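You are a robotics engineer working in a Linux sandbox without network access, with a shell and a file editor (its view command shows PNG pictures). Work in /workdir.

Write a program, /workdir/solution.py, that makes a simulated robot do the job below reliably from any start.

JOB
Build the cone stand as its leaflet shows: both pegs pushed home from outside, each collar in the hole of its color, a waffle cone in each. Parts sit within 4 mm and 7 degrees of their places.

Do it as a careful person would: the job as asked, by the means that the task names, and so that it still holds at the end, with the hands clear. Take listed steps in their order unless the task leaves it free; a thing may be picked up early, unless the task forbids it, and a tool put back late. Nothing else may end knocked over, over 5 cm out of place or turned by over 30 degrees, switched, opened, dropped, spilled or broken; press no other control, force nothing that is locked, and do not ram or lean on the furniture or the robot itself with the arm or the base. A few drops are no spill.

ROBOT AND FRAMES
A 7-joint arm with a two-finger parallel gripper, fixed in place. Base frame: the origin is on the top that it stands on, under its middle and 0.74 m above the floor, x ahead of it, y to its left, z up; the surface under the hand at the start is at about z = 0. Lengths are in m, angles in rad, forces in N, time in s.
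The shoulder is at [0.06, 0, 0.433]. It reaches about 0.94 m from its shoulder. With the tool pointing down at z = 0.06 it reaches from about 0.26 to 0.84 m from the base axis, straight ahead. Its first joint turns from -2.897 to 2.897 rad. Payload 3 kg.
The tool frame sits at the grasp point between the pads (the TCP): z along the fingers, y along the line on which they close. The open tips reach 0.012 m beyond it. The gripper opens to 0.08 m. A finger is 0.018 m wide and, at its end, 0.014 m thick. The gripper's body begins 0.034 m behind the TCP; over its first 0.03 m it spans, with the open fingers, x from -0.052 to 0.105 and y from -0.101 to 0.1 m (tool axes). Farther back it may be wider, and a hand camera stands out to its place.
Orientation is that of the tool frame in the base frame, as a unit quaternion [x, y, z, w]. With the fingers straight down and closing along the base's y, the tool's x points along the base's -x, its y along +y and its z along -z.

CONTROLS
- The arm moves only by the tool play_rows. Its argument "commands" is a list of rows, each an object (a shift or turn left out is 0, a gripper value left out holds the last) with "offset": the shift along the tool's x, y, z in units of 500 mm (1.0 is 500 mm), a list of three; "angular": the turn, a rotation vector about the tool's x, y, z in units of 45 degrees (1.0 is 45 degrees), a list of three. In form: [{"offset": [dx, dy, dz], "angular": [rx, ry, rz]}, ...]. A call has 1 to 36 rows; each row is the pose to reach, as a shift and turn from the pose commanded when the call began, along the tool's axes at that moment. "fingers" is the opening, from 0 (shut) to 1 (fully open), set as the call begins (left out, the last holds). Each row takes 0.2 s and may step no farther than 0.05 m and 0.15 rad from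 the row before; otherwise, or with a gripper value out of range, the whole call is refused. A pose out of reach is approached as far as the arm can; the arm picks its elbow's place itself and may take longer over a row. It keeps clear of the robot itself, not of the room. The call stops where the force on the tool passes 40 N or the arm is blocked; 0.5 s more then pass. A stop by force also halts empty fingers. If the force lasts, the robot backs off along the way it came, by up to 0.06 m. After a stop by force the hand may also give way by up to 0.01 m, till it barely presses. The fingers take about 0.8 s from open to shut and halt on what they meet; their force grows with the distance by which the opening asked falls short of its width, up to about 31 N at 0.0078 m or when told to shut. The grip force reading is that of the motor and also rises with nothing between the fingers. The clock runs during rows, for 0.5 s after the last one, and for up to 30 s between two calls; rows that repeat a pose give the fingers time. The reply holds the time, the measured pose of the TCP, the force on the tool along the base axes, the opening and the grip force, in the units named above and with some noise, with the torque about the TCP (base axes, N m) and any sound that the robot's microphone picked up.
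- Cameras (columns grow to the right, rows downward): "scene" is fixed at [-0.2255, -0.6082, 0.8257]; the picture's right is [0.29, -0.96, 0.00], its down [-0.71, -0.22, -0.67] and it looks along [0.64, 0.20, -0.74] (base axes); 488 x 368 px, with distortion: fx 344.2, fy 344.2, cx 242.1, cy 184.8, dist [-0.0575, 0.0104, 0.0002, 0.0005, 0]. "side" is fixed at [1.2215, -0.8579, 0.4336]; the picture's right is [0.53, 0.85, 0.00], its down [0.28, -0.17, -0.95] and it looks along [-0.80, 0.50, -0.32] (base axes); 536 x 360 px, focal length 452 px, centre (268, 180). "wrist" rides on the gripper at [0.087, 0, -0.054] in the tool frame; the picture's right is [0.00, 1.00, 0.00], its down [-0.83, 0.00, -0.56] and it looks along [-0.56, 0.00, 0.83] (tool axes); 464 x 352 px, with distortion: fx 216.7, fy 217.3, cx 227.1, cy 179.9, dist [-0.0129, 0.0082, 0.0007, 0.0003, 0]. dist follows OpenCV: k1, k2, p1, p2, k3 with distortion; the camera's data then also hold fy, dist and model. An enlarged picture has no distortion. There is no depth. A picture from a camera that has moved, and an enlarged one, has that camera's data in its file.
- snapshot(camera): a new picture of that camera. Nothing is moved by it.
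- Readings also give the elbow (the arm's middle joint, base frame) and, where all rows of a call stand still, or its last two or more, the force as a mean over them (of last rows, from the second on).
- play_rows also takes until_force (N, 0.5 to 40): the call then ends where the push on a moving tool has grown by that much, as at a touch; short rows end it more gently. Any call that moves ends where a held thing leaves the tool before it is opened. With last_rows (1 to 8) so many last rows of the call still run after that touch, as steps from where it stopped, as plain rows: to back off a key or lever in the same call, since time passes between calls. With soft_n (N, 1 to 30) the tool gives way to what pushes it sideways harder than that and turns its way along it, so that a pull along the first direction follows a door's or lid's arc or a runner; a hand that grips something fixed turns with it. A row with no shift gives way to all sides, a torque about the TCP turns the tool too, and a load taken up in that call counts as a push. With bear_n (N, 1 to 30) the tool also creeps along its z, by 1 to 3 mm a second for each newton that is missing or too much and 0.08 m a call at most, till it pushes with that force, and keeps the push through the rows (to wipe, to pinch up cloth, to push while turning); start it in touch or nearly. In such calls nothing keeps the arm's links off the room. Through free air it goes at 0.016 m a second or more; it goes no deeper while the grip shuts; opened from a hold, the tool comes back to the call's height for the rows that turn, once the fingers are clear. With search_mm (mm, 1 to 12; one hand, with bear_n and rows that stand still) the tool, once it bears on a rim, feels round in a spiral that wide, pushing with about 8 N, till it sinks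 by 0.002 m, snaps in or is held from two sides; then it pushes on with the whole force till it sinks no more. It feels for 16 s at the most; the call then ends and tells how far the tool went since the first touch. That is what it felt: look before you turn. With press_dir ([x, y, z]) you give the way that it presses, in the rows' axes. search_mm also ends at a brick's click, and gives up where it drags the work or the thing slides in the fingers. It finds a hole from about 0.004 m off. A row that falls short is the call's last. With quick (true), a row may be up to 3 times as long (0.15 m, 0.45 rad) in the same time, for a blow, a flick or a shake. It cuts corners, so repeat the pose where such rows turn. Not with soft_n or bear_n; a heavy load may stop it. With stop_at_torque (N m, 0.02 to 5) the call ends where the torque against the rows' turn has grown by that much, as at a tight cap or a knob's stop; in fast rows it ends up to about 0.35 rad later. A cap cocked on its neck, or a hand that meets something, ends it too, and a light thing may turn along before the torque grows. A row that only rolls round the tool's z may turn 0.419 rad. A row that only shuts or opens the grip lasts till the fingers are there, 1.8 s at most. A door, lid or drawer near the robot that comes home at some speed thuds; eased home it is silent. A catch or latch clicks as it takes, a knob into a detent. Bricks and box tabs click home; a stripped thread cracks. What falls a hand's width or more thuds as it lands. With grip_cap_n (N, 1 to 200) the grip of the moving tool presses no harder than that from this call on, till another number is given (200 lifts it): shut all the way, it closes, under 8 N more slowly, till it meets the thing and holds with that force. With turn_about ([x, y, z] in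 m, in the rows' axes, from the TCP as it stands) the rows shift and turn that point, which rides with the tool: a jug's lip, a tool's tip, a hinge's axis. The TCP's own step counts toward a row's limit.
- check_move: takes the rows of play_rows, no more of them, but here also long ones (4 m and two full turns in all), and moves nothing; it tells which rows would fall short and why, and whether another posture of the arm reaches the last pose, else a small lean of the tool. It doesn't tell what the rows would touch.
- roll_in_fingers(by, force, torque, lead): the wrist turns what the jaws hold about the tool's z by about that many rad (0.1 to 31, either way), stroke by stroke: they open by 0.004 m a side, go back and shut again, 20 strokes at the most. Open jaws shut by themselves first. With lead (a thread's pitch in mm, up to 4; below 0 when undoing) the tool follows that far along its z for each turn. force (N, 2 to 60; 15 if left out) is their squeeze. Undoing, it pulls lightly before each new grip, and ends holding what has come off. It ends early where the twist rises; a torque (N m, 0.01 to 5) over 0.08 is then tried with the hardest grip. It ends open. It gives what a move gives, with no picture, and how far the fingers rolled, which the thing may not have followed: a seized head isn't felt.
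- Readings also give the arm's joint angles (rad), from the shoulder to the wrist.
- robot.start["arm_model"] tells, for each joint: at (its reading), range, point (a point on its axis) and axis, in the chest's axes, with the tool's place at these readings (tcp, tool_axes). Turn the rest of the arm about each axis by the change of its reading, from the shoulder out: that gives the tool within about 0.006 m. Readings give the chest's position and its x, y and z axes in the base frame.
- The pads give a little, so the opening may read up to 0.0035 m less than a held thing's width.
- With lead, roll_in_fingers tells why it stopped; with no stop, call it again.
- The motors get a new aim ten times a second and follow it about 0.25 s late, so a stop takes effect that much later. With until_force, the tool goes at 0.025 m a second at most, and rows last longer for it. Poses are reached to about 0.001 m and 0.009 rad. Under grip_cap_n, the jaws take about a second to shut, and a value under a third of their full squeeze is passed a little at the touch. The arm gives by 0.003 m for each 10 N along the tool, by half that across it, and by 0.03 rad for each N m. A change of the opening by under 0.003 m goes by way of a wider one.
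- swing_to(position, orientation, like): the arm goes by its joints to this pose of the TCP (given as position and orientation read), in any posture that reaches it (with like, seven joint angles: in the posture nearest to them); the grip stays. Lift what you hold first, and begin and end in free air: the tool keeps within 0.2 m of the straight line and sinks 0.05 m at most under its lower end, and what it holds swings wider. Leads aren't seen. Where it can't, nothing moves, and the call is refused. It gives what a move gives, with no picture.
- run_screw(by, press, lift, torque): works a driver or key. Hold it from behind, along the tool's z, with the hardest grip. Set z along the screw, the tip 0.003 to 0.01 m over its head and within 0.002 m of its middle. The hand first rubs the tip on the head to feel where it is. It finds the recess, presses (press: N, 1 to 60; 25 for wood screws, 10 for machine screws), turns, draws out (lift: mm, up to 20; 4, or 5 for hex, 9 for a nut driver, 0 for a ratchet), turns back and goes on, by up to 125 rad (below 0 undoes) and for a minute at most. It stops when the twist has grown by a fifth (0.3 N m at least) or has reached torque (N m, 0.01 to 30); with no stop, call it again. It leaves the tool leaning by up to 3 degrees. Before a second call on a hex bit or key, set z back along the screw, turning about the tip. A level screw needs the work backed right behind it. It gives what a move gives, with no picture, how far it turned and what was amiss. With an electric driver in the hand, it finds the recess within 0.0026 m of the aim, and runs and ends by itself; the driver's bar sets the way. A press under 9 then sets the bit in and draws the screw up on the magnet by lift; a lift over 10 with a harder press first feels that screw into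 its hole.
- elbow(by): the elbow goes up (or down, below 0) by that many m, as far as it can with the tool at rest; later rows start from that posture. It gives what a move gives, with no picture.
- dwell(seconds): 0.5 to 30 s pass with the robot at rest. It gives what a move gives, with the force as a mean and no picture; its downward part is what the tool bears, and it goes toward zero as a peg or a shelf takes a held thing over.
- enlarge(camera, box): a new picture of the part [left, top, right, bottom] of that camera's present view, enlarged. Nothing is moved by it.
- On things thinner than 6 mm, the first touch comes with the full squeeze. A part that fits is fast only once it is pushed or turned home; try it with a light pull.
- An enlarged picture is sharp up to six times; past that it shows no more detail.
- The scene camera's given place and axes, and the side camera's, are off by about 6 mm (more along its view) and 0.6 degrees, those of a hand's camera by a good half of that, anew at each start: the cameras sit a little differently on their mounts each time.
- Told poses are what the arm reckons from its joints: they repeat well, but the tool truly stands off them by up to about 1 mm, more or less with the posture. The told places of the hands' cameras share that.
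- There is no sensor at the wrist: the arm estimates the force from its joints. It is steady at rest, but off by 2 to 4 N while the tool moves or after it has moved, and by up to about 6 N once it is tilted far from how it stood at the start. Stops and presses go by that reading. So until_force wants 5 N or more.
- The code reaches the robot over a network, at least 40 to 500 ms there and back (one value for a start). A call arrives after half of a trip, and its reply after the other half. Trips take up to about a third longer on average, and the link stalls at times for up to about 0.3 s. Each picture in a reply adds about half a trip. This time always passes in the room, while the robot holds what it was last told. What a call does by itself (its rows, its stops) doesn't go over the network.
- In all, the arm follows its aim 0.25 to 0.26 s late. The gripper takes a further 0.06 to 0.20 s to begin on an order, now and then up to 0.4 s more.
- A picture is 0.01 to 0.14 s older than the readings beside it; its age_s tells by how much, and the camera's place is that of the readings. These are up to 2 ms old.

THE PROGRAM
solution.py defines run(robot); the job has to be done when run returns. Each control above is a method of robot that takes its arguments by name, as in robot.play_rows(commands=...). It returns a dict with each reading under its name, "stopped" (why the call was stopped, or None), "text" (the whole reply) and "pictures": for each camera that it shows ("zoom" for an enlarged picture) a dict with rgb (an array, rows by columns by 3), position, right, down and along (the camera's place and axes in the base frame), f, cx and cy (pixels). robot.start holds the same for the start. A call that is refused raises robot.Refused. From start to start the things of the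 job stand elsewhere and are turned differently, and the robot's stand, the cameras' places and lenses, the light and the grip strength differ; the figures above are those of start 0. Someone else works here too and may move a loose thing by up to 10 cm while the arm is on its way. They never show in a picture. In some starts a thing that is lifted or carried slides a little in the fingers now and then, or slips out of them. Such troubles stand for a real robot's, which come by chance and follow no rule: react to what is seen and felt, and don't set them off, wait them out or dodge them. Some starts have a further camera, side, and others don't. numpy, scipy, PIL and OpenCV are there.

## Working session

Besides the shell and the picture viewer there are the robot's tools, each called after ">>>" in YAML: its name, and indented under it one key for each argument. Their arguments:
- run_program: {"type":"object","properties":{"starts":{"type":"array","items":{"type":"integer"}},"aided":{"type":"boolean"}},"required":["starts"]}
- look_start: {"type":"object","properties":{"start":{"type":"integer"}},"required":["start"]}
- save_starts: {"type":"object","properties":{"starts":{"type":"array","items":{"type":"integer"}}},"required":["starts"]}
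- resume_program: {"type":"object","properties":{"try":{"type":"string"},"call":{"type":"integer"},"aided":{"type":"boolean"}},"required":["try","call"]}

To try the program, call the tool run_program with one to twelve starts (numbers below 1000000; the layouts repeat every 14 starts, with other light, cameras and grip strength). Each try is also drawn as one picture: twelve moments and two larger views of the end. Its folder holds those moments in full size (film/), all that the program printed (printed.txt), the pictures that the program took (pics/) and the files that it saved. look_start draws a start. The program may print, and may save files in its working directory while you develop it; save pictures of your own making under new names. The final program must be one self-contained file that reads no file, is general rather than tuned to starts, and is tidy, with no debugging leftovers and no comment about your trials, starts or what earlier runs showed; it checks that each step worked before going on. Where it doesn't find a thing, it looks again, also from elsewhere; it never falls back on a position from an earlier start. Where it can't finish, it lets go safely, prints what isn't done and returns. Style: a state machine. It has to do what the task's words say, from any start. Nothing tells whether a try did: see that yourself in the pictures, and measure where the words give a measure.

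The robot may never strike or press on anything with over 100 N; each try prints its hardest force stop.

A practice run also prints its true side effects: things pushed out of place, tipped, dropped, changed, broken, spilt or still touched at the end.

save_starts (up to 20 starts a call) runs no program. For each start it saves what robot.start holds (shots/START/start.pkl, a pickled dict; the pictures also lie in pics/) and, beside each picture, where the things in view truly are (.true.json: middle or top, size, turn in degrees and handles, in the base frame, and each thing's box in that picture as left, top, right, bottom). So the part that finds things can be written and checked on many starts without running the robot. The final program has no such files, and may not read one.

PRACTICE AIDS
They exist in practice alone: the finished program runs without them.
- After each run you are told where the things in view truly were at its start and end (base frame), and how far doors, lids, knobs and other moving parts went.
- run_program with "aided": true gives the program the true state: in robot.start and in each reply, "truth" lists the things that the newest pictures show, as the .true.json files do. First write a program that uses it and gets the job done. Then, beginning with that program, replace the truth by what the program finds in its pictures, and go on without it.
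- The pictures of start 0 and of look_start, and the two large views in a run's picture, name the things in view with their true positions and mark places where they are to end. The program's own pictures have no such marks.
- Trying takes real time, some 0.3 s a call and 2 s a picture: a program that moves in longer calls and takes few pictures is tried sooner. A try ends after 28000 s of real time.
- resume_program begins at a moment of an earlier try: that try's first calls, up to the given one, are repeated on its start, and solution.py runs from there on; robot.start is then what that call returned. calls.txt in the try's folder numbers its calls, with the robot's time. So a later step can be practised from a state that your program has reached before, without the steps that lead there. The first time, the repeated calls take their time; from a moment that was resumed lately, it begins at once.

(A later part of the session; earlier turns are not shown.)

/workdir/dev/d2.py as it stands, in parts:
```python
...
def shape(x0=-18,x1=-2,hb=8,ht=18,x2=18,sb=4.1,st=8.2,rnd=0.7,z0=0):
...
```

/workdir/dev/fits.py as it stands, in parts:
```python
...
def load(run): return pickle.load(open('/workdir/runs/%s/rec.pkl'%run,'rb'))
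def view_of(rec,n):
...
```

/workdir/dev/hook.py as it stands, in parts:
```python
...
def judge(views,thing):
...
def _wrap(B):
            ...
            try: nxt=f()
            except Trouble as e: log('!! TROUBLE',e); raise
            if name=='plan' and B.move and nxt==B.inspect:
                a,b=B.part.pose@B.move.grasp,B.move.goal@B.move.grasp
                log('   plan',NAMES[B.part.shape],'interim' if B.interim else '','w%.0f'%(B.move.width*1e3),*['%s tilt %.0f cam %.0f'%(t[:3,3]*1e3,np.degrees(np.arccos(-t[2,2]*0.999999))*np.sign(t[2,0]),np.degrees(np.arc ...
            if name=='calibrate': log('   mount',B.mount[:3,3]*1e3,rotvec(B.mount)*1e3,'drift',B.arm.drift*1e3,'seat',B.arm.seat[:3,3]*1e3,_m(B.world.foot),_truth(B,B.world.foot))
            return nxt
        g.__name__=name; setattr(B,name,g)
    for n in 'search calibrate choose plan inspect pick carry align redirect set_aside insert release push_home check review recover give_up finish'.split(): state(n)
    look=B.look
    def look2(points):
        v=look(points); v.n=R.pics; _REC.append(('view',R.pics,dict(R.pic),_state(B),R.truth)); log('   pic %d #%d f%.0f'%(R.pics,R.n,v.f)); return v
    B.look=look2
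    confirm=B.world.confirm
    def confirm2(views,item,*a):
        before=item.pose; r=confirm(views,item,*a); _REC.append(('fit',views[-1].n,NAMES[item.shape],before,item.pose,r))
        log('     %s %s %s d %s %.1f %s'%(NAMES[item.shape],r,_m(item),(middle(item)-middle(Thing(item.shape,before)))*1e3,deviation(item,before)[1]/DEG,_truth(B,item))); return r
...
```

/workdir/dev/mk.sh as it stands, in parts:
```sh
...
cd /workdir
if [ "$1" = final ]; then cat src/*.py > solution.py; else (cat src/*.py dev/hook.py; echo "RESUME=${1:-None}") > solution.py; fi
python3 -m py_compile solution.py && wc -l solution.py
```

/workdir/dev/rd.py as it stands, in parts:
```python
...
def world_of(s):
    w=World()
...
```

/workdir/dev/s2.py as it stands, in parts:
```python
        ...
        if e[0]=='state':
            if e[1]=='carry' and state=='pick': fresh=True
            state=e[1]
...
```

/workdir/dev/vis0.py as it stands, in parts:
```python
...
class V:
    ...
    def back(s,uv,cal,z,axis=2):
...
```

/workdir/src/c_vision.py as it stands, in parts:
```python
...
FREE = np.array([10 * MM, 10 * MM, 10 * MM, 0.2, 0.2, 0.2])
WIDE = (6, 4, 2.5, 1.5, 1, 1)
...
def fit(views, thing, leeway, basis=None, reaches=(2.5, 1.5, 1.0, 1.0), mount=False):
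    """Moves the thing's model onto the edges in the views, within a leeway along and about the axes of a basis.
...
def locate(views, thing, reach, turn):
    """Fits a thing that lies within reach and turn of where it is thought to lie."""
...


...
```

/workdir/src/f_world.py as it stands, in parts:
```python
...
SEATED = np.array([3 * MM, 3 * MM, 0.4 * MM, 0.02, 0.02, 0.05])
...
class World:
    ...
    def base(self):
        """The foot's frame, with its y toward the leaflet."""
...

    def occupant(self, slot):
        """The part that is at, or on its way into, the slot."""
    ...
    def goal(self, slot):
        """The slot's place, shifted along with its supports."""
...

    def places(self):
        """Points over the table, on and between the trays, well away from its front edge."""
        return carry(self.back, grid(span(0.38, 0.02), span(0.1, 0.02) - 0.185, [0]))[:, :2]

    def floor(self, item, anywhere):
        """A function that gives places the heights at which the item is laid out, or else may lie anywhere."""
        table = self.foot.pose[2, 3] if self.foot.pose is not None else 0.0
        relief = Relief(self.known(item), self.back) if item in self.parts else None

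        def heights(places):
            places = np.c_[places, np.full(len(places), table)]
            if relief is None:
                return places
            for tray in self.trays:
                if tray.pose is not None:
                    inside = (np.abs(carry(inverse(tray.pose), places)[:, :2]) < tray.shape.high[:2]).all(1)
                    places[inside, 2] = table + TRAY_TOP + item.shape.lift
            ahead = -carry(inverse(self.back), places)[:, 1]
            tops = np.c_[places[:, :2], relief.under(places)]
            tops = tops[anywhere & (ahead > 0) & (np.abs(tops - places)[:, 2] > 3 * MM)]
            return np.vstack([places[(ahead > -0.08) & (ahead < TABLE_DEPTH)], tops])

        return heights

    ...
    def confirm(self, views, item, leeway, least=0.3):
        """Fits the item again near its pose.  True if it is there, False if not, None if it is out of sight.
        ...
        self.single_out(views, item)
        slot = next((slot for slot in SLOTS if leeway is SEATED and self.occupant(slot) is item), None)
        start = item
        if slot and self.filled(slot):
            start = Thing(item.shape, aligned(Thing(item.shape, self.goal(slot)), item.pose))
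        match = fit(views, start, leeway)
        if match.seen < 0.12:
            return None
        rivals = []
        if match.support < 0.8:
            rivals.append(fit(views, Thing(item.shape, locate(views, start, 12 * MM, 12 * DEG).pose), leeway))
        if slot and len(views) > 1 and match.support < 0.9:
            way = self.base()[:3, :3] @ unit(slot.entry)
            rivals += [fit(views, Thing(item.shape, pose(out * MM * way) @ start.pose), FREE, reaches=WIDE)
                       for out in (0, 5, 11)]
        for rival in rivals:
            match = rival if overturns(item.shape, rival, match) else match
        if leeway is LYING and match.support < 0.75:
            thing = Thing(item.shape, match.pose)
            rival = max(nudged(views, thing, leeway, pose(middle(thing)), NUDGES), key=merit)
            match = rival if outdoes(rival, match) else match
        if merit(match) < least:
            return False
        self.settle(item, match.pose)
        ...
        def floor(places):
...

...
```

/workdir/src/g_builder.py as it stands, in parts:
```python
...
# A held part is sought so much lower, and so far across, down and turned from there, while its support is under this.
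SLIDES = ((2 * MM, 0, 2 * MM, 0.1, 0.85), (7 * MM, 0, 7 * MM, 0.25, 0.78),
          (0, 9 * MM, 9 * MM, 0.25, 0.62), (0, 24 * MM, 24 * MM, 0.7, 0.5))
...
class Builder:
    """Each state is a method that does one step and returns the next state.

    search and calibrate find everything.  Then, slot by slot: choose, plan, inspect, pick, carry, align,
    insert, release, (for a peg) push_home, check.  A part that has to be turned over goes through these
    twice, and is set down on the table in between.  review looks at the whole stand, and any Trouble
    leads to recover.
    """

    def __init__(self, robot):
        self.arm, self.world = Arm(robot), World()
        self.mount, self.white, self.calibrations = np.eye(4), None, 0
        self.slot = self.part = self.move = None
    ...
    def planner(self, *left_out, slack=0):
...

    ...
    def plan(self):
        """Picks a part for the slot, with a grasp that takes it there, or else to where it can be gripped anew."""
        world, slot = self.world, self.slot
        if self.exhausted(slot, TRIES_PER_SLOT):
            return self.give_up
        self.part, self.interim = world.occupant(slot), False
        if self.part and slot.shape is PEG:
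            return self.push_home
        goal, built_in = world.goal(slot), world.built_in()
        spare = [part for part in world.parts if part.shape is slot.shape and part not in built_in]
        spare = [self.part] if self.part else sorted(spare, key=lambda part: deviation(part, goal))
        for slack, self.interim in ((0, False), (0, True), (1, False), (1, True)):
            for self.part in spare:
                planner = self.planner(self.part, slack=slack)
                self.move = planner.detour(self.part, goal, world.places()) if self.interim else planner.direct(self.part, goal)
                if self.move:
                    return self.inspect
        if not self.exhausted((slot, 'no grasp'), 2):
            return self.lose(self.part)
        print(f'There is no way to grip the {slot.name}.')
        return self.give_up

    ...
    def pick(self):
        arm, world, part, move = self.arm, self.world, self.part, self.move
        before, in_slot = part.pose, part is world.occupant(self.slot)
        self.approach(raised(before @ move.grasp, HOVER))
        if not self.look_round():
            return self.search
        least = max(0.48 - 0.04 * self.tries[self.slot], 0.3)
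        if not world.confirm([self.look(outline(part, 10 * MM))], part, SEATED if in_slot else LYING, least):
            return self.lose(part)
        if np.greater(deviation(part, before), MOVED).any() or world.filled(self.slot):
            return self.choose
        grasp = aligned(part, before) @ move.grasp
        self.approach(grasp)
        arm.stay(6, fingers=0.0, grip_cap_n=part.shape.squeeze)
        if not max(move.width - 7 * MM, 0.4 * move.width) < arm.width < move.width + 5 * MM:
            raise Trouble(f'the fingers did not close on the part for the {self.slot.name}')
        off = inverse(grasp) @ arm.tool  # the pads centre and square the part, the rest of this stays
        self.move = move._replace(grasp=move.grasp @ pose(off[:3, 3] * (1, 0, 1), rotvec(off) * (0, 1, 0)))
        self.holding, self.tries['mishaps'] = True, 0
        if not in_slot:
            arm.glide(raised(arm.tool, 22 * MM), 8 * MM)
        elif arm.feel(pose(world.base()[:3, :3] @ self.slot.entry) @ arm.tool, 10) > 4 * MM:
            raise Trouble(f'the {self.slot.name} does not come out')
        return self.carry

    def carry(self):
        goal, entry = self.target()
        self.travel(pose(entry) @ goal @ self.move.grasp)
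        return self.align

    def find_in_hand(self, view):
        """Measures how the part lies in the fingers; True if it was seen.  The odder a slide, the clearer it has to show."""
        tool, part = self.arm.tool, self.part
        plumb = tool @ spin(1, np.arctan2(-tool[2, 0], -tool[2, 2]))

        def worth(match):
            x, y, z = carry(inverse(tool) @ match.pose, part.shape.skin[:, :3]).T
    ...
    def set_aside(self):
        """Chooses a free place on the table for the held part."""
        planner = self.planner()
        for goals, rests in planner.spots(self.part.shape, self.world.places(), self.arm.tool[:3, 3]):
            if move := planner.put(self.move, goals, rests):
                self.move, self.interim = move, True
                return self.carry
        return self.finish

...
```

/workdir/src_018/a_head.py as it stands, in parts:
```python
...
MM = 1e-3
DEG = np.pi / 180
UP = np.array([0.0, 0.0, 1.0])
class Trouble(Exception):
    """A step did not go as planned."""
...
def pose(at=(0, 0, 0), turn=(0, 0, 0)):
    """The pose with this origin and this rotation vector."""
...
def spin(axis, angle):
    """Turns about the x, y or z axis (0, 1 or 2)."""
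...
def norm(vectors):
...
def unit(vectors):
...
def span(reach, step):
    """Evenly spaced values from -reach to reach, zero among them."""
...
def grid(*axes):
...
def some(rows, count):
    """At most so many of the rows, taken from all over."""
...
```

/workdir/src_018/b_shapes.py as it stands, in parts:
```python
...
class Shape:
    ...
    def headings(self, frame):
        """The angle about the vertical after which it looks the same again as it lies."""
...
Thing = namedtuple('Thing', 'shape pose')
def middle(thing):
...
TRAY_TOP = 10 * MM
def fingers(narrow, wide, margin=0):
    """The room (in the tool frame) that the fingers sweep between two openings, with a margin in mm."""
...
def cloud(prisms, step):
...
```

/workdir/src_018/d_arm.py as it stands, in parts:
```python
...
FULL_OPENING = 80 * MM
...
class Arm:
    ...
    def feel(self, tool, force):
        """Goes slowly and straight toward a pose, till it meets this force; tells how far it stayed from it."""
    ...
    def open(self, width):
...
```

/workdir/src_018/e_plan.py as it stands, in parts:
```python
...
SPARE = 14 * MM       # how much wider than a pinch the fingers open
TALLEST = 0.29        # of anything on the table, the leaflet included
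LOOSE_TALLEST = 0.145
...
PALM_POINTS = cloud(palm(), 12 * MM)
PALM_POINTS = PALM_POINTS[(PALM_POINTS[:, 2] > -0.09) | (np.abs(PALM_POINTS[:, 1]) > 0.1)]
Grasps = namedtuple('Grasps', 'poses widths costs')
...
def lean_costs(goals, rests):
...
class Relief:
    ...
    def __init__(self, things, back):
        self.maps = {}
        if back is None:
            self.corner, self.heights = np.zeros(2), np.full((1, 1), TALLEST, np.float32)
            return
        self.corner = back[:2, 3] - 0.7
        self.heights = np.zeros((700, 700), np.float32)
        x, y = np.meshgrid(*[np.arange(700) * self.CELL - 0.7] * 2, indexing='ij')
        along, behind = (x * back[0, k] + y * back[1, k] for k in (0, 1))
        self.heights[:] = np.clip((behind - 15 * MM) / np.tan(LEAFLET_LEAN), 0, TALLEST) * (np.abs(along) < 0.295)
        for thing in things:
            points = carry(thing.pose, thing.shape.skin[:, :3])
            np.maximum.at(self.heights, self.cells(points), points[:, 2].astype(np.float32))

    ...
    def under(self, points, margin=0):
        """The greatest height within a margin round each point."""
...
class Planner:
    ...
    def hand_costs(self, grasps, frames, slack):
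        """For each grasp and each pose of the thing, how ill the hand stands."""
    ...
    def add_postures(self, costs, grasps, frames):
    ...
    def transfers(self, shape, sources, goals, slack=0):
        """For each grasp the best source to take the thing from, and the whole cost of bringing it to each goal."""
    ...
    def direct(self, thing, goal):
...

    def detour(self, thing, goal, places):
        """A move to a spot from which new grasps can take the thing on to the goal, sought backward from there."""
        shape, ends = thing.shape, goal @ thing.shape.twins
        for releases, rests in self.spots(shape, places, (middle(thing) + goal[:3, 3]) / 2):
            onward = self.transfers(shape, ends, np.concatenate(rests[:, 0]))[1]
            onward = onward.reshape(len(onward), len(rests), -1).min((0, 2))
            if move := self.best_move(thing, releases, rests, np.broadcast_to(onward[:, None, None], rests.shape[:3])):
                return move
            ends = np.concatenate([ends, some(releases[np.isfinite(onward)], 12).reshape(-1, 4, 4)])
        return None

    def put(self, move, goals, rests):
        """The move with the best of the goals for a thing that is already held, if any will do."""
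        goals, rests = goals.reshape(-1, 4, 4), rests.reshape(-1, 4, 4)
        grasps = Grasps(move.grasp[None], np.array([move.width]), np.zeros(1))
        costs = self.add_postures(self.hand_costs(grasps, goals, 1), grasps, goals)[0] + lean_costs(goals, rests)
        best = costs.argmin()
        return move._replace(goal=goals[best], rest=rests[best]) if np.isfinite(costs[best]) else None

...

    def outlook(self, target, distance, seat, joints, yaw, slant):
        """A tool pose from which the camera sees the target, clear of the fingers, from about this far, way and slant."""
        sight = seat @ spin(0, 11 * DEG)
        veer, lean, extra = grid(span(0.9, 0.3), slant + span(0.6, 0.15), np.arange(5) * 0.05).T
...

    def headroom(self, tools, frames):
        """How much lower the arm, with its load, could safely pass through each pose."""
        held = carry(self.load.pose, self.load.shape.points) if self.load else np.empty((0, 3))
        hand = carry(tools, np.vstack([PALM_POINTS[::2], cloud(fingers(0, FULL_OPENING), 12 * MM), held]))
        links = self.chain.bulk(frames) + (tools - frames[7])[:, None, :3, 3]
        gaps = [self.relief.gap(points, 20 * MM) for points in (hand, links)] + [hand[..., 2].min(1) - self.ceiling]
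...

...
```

```bash
cd /workdir && for r in 018_start1 018_start2 018_start4 018_start6 017_start5 017_start6 017_start2; do echo "## $r"; awk '/^== /{st=$2; im=($0~/interim/)} /plan cone interim/{print substr($0,1,120)} st=="check"&&im&&/^     cone/{print substr($0,1,75)} st=="search"&&im&&/found/{print substr($0,1,60)}' runs/$r/dev.txt | sed 's/   plan cone interim//' | paste -sd' ' | sed 's/ w25/\n/g; s/  */ /g' | cut -c1-230; done
```

```text
## 018_start1

 [ 745. -298.6 93.3] tilt -50 cam -176 [ 113.5 -426. 48.8] tilt 36 cam -180 cone False d [0. 0. 0.] 0.0 ERR [-4.5 20.3 0.8] yaw 73.0 tilt 79.3/1 found cone [ 96.4 -446.5 25.8] sup 0.73 col 0.87 see 
 [ 747.3 -216. 89. ] tilt -45 cam -105 [ 109.9 -426. 43.9] tilt 41 cam -180 cone True sup 0.90 col 0.92 seen 0.67 d [ 1.8 0.7 -0. ] 0.4 ERR [1.4 
 [ 745.6 -382.5 94.1] tilt -35 cam 151 [ 683.3 -385.4 47.4] tilt 51 cam -120 cone False d [0. 0. 0.] 0.0 ERR [ 37.5 -23.6 0.4] yaw -73.5 tilt 79 found cone [ 634.6 -381.1 25.8] sup 0.59 col 0.82 see 
 [ 652. -375.4 28.4] tilt 6 cam -162 [ 95.2 -408. 30. ] tilt 6 cam -100 cone True sup 0.81 col 0.92 seen 1.01 d [-0.2 -0.4 0.2] 0.1 ERR [1.3 
 [ 747.7 -465.5 92.5] tilt -40 cam 150 [ 112.8 -426. 47.1] tilt 46 cam -180 found cone [ 648. -432.7 25.6] sup 0.77 col 0.88 see w49 [ 690. -448.6 41. ] tilt -5 cam 161 [ 366.6 -474.6 31. ] tilt -1 cam 140 cone True sup 0.94 col 0
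## 018_start2

 [ 744. -298.1 93.2] tilt -45 cam 178 [ 17.8 -383.1 48. ] tilt 41 cam 0 cone True sup 0.85 col 0.95 seen 0.67 d [-2.6 -2.2 -0.2] 1.8 ERR [-0.5 
 [ 743.5 -381.9 92.1] tilt -40 cam 147 [ 670. -386.5 46.3] tilt 46 cam -120 cone True sup 0.91 col 0.81 seen 0.67 d [ 0.4 1.3 -0.1] 1.5 ERR [0.4 cone True sup 0.80 col 0.33 seen 0.52 d [ 4.1 -1.5 0.5] 4.4 ERR [ 0. 
 [ 746.3 -214.9 88.8] tilt -45 cam -106 [ 668.7 -349. 43.3] tilt 41 cam -120 cone True sup 0.91 col 0.85 seen 0.67 d [ 1.7 0.5 -0. ] 1.4 ERR [0.9 
 [ 746.8 -467.8 89.7] tilt -50 cam -170 [ 708.7 -329.1 43.4] tilt 36 cam -120 found cone [ 748. -467. 70.4] sup 0.91 col 0.82 see 
 [ 748. -467. 88.4] tilt -50 cam -169 [ 708.7 -329.1 43.4] tilt 36 cam -120 found cone [ 738.7 -402.9 70.6] sup 0.90 col 0.84 see 
 [ 738.7 -402.9 88.6] tilt -50 cam -149 [ 708.7 -329.1 43.3] tilt 36 cam -120 
 [ 737.2 -403.8 88.6] tilt -50 cam -149 [ 708.7 -329.1 43.1] tilt 36 cam -120 cone True sup 0.94 col 0.91 seen 0.72 d [ 1.6 -3.7 0. ] 2.5 ERR [ 0.8
## 018_start4

 [ 743.6 -298.3 91.6] tilt -50 cam -177 [ 548.4 -433.1 38.1] tilt 36 cam -160 
 [ 741.6 -299.4 91.4] tilt -50 cam -177 [ 548.4 -433.1 38.1] tilt 36 cam -160 cone True sup 0.93 col 0.70 seen 0.76 d [ 5.3 3.8 -0.2] 0.9 ERR [-0.4 
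 [ 747.7 -377. 93.1] tilt 50 cam -99 [ 637.9 -424. 49.5] tilt -36 cam -120 cone True sup 0.73 col 0.87 seen 0.82 d [1.1 3.3 0.1] 0.1 ERR [ 0.6 -0 
 [ 746.4 -215.1 87.7] tilt -45 cam -100 [ 641.7 -379.7 42.5] tilt 41 cam 60 cone True sup 0.90 col 0.90 seen 0.67 d [ 1.2 2.8 -0.1] 1.6 ERR [ 0.9 
 [ 745.1 -466.3 90.7] tilt -40 cam 148 [ 679.8 -386.7 45.3] tilt 46 cam -120 cone True sup 0.93 col 0.89 seen 0.68 d [ 1.9 -4.1 -0.1] 0.5 ERR [ 0.3
## 018_start6

 [ 790.5 -298.5 93.4] tilt -55 cam 174 [ 107.8 -446. 50.6] tilt 31 cam 180 cone True sup 0.85 col 0.93 seen 0.86 d [ 1.2 2.1 -0. ] 2.4 ERR [ 0.2 
 [ 796.7 -215.1 88.5] tilt -45 cam -117 [ 142.3 -439.8 43.4] tilt 41 cam -160 cone True sup 0.89 col 0.93 seen 0.67 d [ 3.8 -0.5 -0.1] 1.6 ERR [0.7 
 [ 793. -382.7 93.6] tilt -35 cam 152 [ 146.7 -438.2 47.3] tilt 51 cam -160 cone True sup 0.88 col 0.90 seen 0.69 d [ 1.6 -0.1 -0.1] 1.3 ERR [0.5 
 [ 792.9 -466.4 93.3] tilt -40 cam 152 [ 146.4 -438.3 47.6] tilt 46 cam -160 cone True sup 0.89 col 0.91 seen 0.68 d [ 2.8 -0.6 -0.1] 2.0 ERR [ 0.7
## 017_start5

 [ 798.1 -297.2 90. ] tilt -50 cam -179 [ 107.1 -444.4 45.6] tilt 36 cam 180 cone True sup 0.88 col 0.89 seen 0.67 d [ 2.4 -1.6 0. ] 2.3 ERR [ 0.9 
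 [ 795.1 -380.5 91.9] tilt -40 cam 161 [ 108.7 -384.4 46.8] tilt 46 cam -180 cone False d [0. 0. 0.] 0.0 ERR [-1.6 0.4 0.8] yaw 9.7 tilt 79.3/10 found cone [ 90.3 -384.7 25.3] sup 0.74 col 0.86 see 
 [ 798. -212.9 88.7] tilt -45 cam -122 [ 105.9 -444.4 43.9] tilt 41 cam -180 cone True sup 0.87 col 0.87 seen 0.67 d [ 2.6 1.6 -0.1] 1.8 ERR [1. 
 [ 794.4 -463.5 93.5] tilt -40 cam 154 [ 110.2 -384.4 48.1] tilt 46 cam -180 cone True sup 0.90 col 0.88 seen 0.68 d [ 3.2 -2.4 -0.1] 2.3 ERR [ 1.6
## 017_start6

 [ 790.7 -299.3 94. ] tilt -50 cam -176 [ 108.1 -446.2 50.4] tilt 36 cam -180 cone True sup 0.92 col 0.90 seen 0.80 d [ 6.2 -1.3 0. ] 2.4 ERR [ 0.8 
 [ 795.6 -216. 88.6] tilt -45 cam -118 [ 68.2 -452.3 43.5] tilt 41 cam 20 cone True sup 0.84 col 0.94 seen 0.67 d [-0.7 1.4 -0.2] 1.9 ERR [-0.1 
 [ 793.9 -383.4 91.6] tilt -40 cam 158 [ 144.7 -439. 46.5] tilt 46 cam -160 cone True sup 0.91 col 0.92 seen 0.68 d [ 2.5 1. -0.1] 0.2 ERR [0.2 
 [ 792.7 -466.3 93.4] tilt -40 cam 153 [ 146. -438.5 47.9] tilt 46 cam -160 cone True sup 0.91 col 0.93 seen 0.67 d [ 4.4 -0. -0.3] 1.5 ERR [0. 
## 017_start2

 [ 743.4 -298.7 92.9] tilt -50 cam -177 [ 18.6 -383.2 48.3] tilt 36 cam 0 
 [ 740.2 -299.4 91.6] tilt -50 cam -177 [ 19.7 -383.2 46.7] tilt 36 cam 0 
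 [ 742.5 -383.4 91.6] tilt -50 cam -176 [ 19.7 -383.2 46.7] tilt 36 cam 0 cone True sup 0.85 col 0.95 seen 0.76 d [-4.5 8. -0.1] 8.5 ERR [-0. 
 [ 746.6 -298.8 88.7] tilt -45 cam -116 [ 631. -419.9 43.6] tilt 41 cam 60 cone True sup 0.92 col 0.88 seen 0.66 d [-3.1 -1.7 -0.1] 1.6 ERR [ 1.3 
 [ 747.3 -214.8 88.8] tilt -45 cam -108 [ 631. -419.9 43.3] tilt 41 cam 60 cone True sup 0.91 col 0.90 seen 0.69 d [-2.4 -3.6 0. ] 0.8 ERR [ 2.1 
 [ 744.1 -465.5 92. ] tilt -40 cam 152 [ 60.9 -383.2 46.3] tilt 46 cam -180 cone True sup 0.45 col 0.81 seen 0.68 d [ 2.4 -0.7 -0. ] 0.3 ERR [0.9 
```

```bash
cd /workdir && python3 - <<'E'
p='src/e_plan.py'; s=open(p).read()
s=s.replace('''        held = carry(self.load.pose, self.load.shape.points) if self.load else np.empty((0, 3))
        hand = carry(tools, np.vstack([PALM_POINTS[::2], cloud(fingers(0, FULL_OPENING), 12 * MM), held]))
''','''        hand = carry(tools, np.vstack([PALM_POINTS[::2], cloud(fingers(0, FULL_OPENING), 12 * MM)]))
        if self.load:
            hand = np.hstack([hand, carry(tools @ self.load.pose, self.load.shape.points) - SAG * UP])
''')
s=s.replace("TALLEST = 0.29 ","SAG = 12 * MM         # how far a load may have slid in the fingers without eating into the margins\nTALLEST = 0.29 ")
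s=s.replace('''        for releases, rests in self.spots(shape, places, (middle(thing) + goal[:3, 3]) / 2):
            onward = self.transfers(shape, ends, np.concatenate(rests[:, 0]))[1]
            onward = onward.reshape(len(onward), len(rests), -1).min((0, 2))
''','''        for releases, rests, costs in self.spots(shape, places, (middle(thing) + goal[:3, 3]) / 2):
            onward = self.transfers(shape, ends, np.concatenate(rests[:, 0]))[1]
            onward = onward.reshape(len(onward), len(rests), -1).min((0, 2)) + costs
''')
a=s.index('    def put(self'); b=s.index('    def outlook')
s=s[:a]+'''    def put(self, move, goals, rests, costs=0):
        """The move with the best of the goals for a thing that is already held, if any will do."""
        costs = np.repeat(costs, goals[..., 0, 0].size // np.size(costs))
        goals, rests = goals.reshape(-1, 4, 4), rests.reshape(-1, 4, 4)
        grasps = Grasps(move.grasp[None], np.array([move.width]), np.zeros(1))
        costs = costs + self.add_postures(self.hand_costs(grasps, goals, 1), grasps, goals)[0] + lean_costs(goals, rests)
        best = costs.argmin()
        return move._replace(goal=goals[best], rest=rests[best]) if np.isfinite(costs[best]) else None

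    def spots(self, shape, near):
        """For each rest in turn, the poses to let the shape go in, those that it then lies in, and the spots' costs.

        The poses are ordered by spot, lean and twin.  The spots are on low and level ground, and the cheapest are
        in the open, near a point and far from the table's front edge.
        """
        along, ahead = grid(span(0.38, 0.02), span(0.1, 0.02) + 0.185).T
        places = carry(self.relief.back, np.c_[along, -ahead, 0 * along])
        places[:, 2] = self.relief.under(places)
        costs = 3 * norm(places - near) + 9 * self.relief.under(places, 0.11) + 12 * np.maximum(ahead - 0.21, 0)
        order = np.argsort(costs)
        order = order[places[order, 2] < TRAY_TOP + 4 * MM]
        places, costs, points = pose(places[order]), costs[order], some(shape.points, 200)
        for rest, releases in zip(shape.rests, shape.releases):
            spots, chosen = [], []
            for turn in spin(2, np.arange(0, shape.headings(rest) - 1e-6, 20 * DEG)):
                ground = carry(places @ turn @ rest, points)
                level = self.relief.under(ground, 14 * MM).max(1) - self.relief.under(ground).min(1) < 2 * MM
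                for _ in range(int(shape.radius / (6 * MM))):
                    if level.any():
                        chosen.append(level.argmax())
                        spots.append(places[chosen[-1]] @ turn)
                        level &= norm((places - spots[-1])[:, :2, 3]) > 0.07
            if spots:
                spots = np.array(spots)[:, None, None]
                yield *np.broadcast_arrays(spots @ releases[:, None] @ shape.twins, spots @ rest @ shape.twins), costs[chosen]

'''+s[b:]
s=s.replace("def detour(self, thing, goal, places):","def detour(self, thing, goal):").replace("self.spots(shape, places, (middle","self.spots(shape, (middle")
s=s.replace('''        self.maps = {}
        if back is None:''','''        self.back, self.maps = back, {}
        if back is None:''')
open(p,'w').write(s)

p='src/f_world.py'; s=open(p).read()
a=s.index('    def places(self)'); b=s.index('    def floor(self')
s=s[:a]+s[b:]
s=s.replace('''        rivals = []
        if match.support < 0.8:
            rivals.append(fit(views, Thing(item.shape, locate(views, start, 12 * MM, 12 * DEG).pose), leeway))
        if slot and len(views) > 1 and match.support < 0.9:
            way = self.base()[:3, :3] @ unit(slot.entry)
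            rivals += [fit(views, Thing(item.shape, pose(out * MM * way) @ start.pose), FREE, reaches=WIDE)
                       for out in (0, 5, 11)]
''','''        rivals = []
        if match.support < 0.8:
            rivals.append(fit(views, Thing(item.shape, locate(views, start, 12 * MM, 12 * DEG).pose), leeway))
        if slot and len(views) > 1 and match.support < 0.9:
            way = self.base()[:3, :3] @ unit(slot.entry)
            rivals += [fit(views, Thing(item.shape, pose(out * MM * way) @ near.pose), FREE, reaches=WIDE)
                       for near in [start] + rivals for out in (0, 5, 11)]
''')
open(p,'w').write(s)

p='src/g_builder.py'; s=open(p).read()
s=s.replace("(7 * MM, 0, 7 * MM, 0.25, 0.78)","(12 * MM, 0, 12 * MM, 0.25, 0.78)")
s=s.replace("planner.detour(self.part, goal, world.places()) if self.interim else planner.direct(self.part, goal)","(planner.detour if self.interim else planner.direct)(self.part, goal)")
s=s.replace('''        for goals, rests in planner.spots(self.part.shape, self.world.places(), self.arm.tool[:3, 3]):
            if move := planner.put(self.move, goals, rests):''','''        for spots in planner.spots(self.part.shape, self.arm.tool[:3, 3]):
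            if move := planner.put(self.move, *spots):''')
a=s.index("        self.holding, self.tries['mishaps'] = True, 0"); b=s.index("    def carry(self)")
s=s[:a]+'''        self.holding, self.tries['mishaps'] = True, 0
        return self.lift

    def lift(self):
        """Draws the part out of where it is.  If it sticks or starts to slip, it is put back."""
        arm = self.arm
        start, width = arm.tool, arm.width
        in_slot = self.part is self.world.occupant(self.slot)
        way = self.world.base()[:3, :3] @ self.slot.entry if in_slot else 22 * MM * UP
        if arm.feel(pose(way) @ start, 10) < 4 * MM and arm.width > max(width - 4 * MM, 0.4 * self.move.width):
            return self.carry
        if arm.width > 0.4 * self.move.width:
            arm.feel(start, 6)
            arm.open(self.move.width + SPARE)
        self.holding = False
        raise Trouble(f'the part for the {self.slot.name} did not come along')

'''+s[b:]
s=s.replace("choose, plan, inspect, pick, carry, align,\n    insert,","choose, plan, inspect, pick, lift, carry,\n    align, insert,")
open(p,'w').write(s)
p='dev/hook.py'; s=open(p).read()
s=s.replace("inspect pick carry","inspect pick lift carry")
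open(p,'w').write(s)
for p in ('dev/s2.py','dev/s1.py','dev/d1.py'):
    s=open(p).read().replace("state=='pick'","state in('pick','lift')"); open(p,'w').write(s)
E
grep -n "places()" dev/*.py src/*.py | cut -c1-120; sed -n '/def pick/,/def carry/p' src/g_builder.py | head -30
cat > dev/t1.py <<'E'
exec(open('/workdir/dev/rd.py').read())
rec=load('018_start4'); V=[view_of(rec,n) for n in (25,26)]; s=V[1][1]; w=world_of(s); part=w.items[s['part']]; t=time.time()
print(w.confirm([v[0] for v in V],part,SEATED),middle(part)*1e3,np.degrees(np.arccos(part.pose[2,2])),judge([v[0] for v in V],part)[1:],time.time()-t)
E
python3 dev/t1.py; (python3 dev/p1.py 'range(7)' > tmp/o1.txt & python3 dev/p1.py 'range(7,14)' > tmp/o2.txt; wait); cat tmp/o1.txt tmp/o2.txt | grep "FAIL\|w25\|start\|Error" | awk '/start/{printf "\n%s:",$3; next} /FAIL|Error/{print; next} {split($0,a,"|"); printf " %s", substr(a[2],1,26)}'
```

```text
dev/p2.py:19:        P=B.planner(part); spots=P.spots(CONE,W.places(),(middle(part)+goal[:3,3])/2)
dev/p3.py:7:    P=B.planner(part); rel,rest=P.spots(CONE,W.places(),(middle(part)+goal[:3,3])/2)
    def pick(self):
        arm, world, part, move = self.arm, self.world, self.part, self.move
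        before, in_slot = part.pose, part is world.occupant(self.slot)
        self.approach(raised(before @ move.grasp, HOVER))
        if not self.look_round():
            return self.search
        least = max(0.48 - 0.04 * self.tries[self.slot], 0.3)
        if not world.confirm([self.look(outline(part, 10 * MM))], part, SEATED if in_slot else LYING, least):
            return self.lose(part)
        if np.greater(deviation(part, before), MOVED).any() or world.filled(self.slot):
            return self.choose
        grasp = aligned(part, before) @ move.grasp
        self.approach(grasp)
        arm.stay(6, fingers=0.0, grip_cap_n=part.shape.squeeze)
        if not max(move.width - 7 * MM, 0.4 * move.width) < arm.width < move.width + 5 * MM:
            raise Trouble(f'the fingers did not close on the part for the {self.slot.name}')
        off = inverse(grasp) @ arm.tool  # the pads centre and square the part, the rest of this stays
        self.move = move._replace(grasp=move.grasp @ pose(off[:3, 3] * (1, 0, 1), rotvec(off) * (0, 1, 0)))
        self.holding, self.tries['mishaps'] = True, 0
        return self.lift

    def lift(self):
        """Draws the part out of where it is.  If it sticks or starts to slip, it is put back."""
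        arm = self.arm
        start, width = arm.tool, arm.width
        in_slot = self.part is self.world.occupant(self.slot)
        way = self.world.base()[:3, :3] @ self.slot.entry if in_slot else 22 * MM * UP
        if arm.feel(pose(way) @ start, 10) < 4 * MM and arm.width > max(width - 4 * MM, 0.4 * self.move.width):
            return self.carry
        if arm.width > 0.4 * self.move.width:
True [ 344.23 -298.56   29.63] 6.508577071332527 (np.float64(0.5904605263157895), np.float32(0.8295596), 0.7110849056603774, np.float64(0.711)) 1.668440341949463

0:  [ 128 -366  46.3] tilt  4  [ 125 -366  43.3] tilt  4  [ 130 -366  47.1] tilt  5  [ 129 -366  47.5] tilt  4
1:  [  91 -345  44.8] tilt  4  [  89 -345  43.3] tilt  4  [ 682 -367  46.1] tilt  4  [ 700 -349  43.3] tilt  4
2:  [  80 -341  46.3] tilt  4  [  18 -381  46.1] tilt  4  [ 668 -329  43.3] tilt  4  [ 708 -349  43.3] tilt  4
3:  [ 125 -357  47.8] tilt  4  [ 124 -357  46.1] tilt  4  [ 121 -357  43.3] tilt  4  [ 125 -357  47.5] tilt  4
4:  [ 547 -433  36.3] tilt  4  [ 549 -432  37.1] tilt  5  [ 641 -379  43.3] tilt  4  [ 700 -329  43.3] tilt  3
5:  [ 128 -346  46.3] tilt  4  [  65 -386  47.1] tilt  5  [ 125 -346  43.3] tilt  4  [ 109 -366  47.5] tilt  4
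6:  [ 128 -346  46.3] tilt  4  [ 125 -346  43.3] tilt  4  [ 678 -401  43.3] tilt -3  [ 510 -445  37.5] tilt  4
7:  [ 153 -291  46.3] tilt  4  [ 129 -350  43.3] tilt  4  [ 150 -291  43.3] tilt  4  [ 132 -343  47.5] tilt  4
8:  [ 108 -306  46.3] tilt  4  [  65 -386  47.1] tilt  5  [ 716 -349  43.3] tilt  3  [ 109 -366  47.5] tilt  4
9:  [ 143 -337  46.3] tilt  4  [ 143 -377  46.1] tilt  4  [ 141 -337  43.3] tilt  4  [  60 -377  47.1] tilt  5
10:  [  78 -346  46.3] tilt  4  [  58 -366  46.1] tilt  4  [  75 -346  43.3] tilt  4  [  58 -366  46.1] tilt  4
11:  [  78 -366  46.3] tilt  4  [  78 -366  46.1] tilt  4  [  75 -366  43.3] tilt  4  [  78 -366  46.1] tilt  4
12:  [ 130 -347  46.3] tilt  4  [ 130 -387  46.1] tilt  4  [ 127 -347  43.3] tilt  4  [ 111 -367  47.5] tilt  4
13:  [ 130 -333  47.8] tilt  4  [ 147 -293  43.3] tilt  3  [ 126 -333  43.3] tilt  4  [ 130 -305  47.1] tilt  5
```

```bash
cd /workdir; ls; ls src dev runs | head -150; wc -l src/*; cat dev/mk.sh
```

```text
__pycache__
dev
pics
runs
shots
solution.py
src
src_014
src_015
src_016
src_017
src_018
start0
tmp
dev:
arm1.py
b1.py
b2.py
base0.py
c1.py
c2.py
d1.py
d2.py
f1.py
f2.py
fits.py
hook.py
ih.py
k2.py
k3.py
k4.py
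kin.py
lg.py
lib.py
m8.py
mk.sh
mont.py
ortho.py
p1.py
p2.py
p3.py
p4.py
proto.py
r.py
rd.py
s1.py
s2.py
seq.sh
t1.py
t2.py
t3.py
t4.py
t5.py
t6.py
t7.py
tl.py
tl2.py
tr.py
vis0.py

runs:
002_start1
003_start1
004_start0
005_start0
006_start0
007_start0
008_start0
008_start1
008_start10
008_start11
008_start2
008_start3
008_start4
008_start5
008_start6
008_start7
008_start8
008_start9
009_start0
010_start0
011_start0
012_start0
013_start0
014_start0
015_start0
015_start1
015_start3
015_start7
016_start0
016_start1
016_start3
016_start7
017_start2
017_start4
017_start5
017_start6
018_start1
018_start2
018_start4
018_start6

src:
a_head.py
b_shapes.py
c_vision.py
d_arm.py
e_plan.py
f_world.py
g_builder.py
  113 src/a_head.py
  277 src/b_shapes.py
  331 src/c_vision.py
  179 src/d_arm.py
  243 src/e_plan.py
  234 src/f_world.py
  478 src/g_builder.py
 1855 total
#!/bin/bash
# mk.sh [final | 'RESUME tuple']
cd /workdir
if [ "$1" = final ]; then cat src/*.py > solution.py; else (cat src/*.py dev/hook.py; echo "RESUME=${1:-None}") > solution.py; fi
python3 -m py_compile solution.py && wc -l solution.py
```

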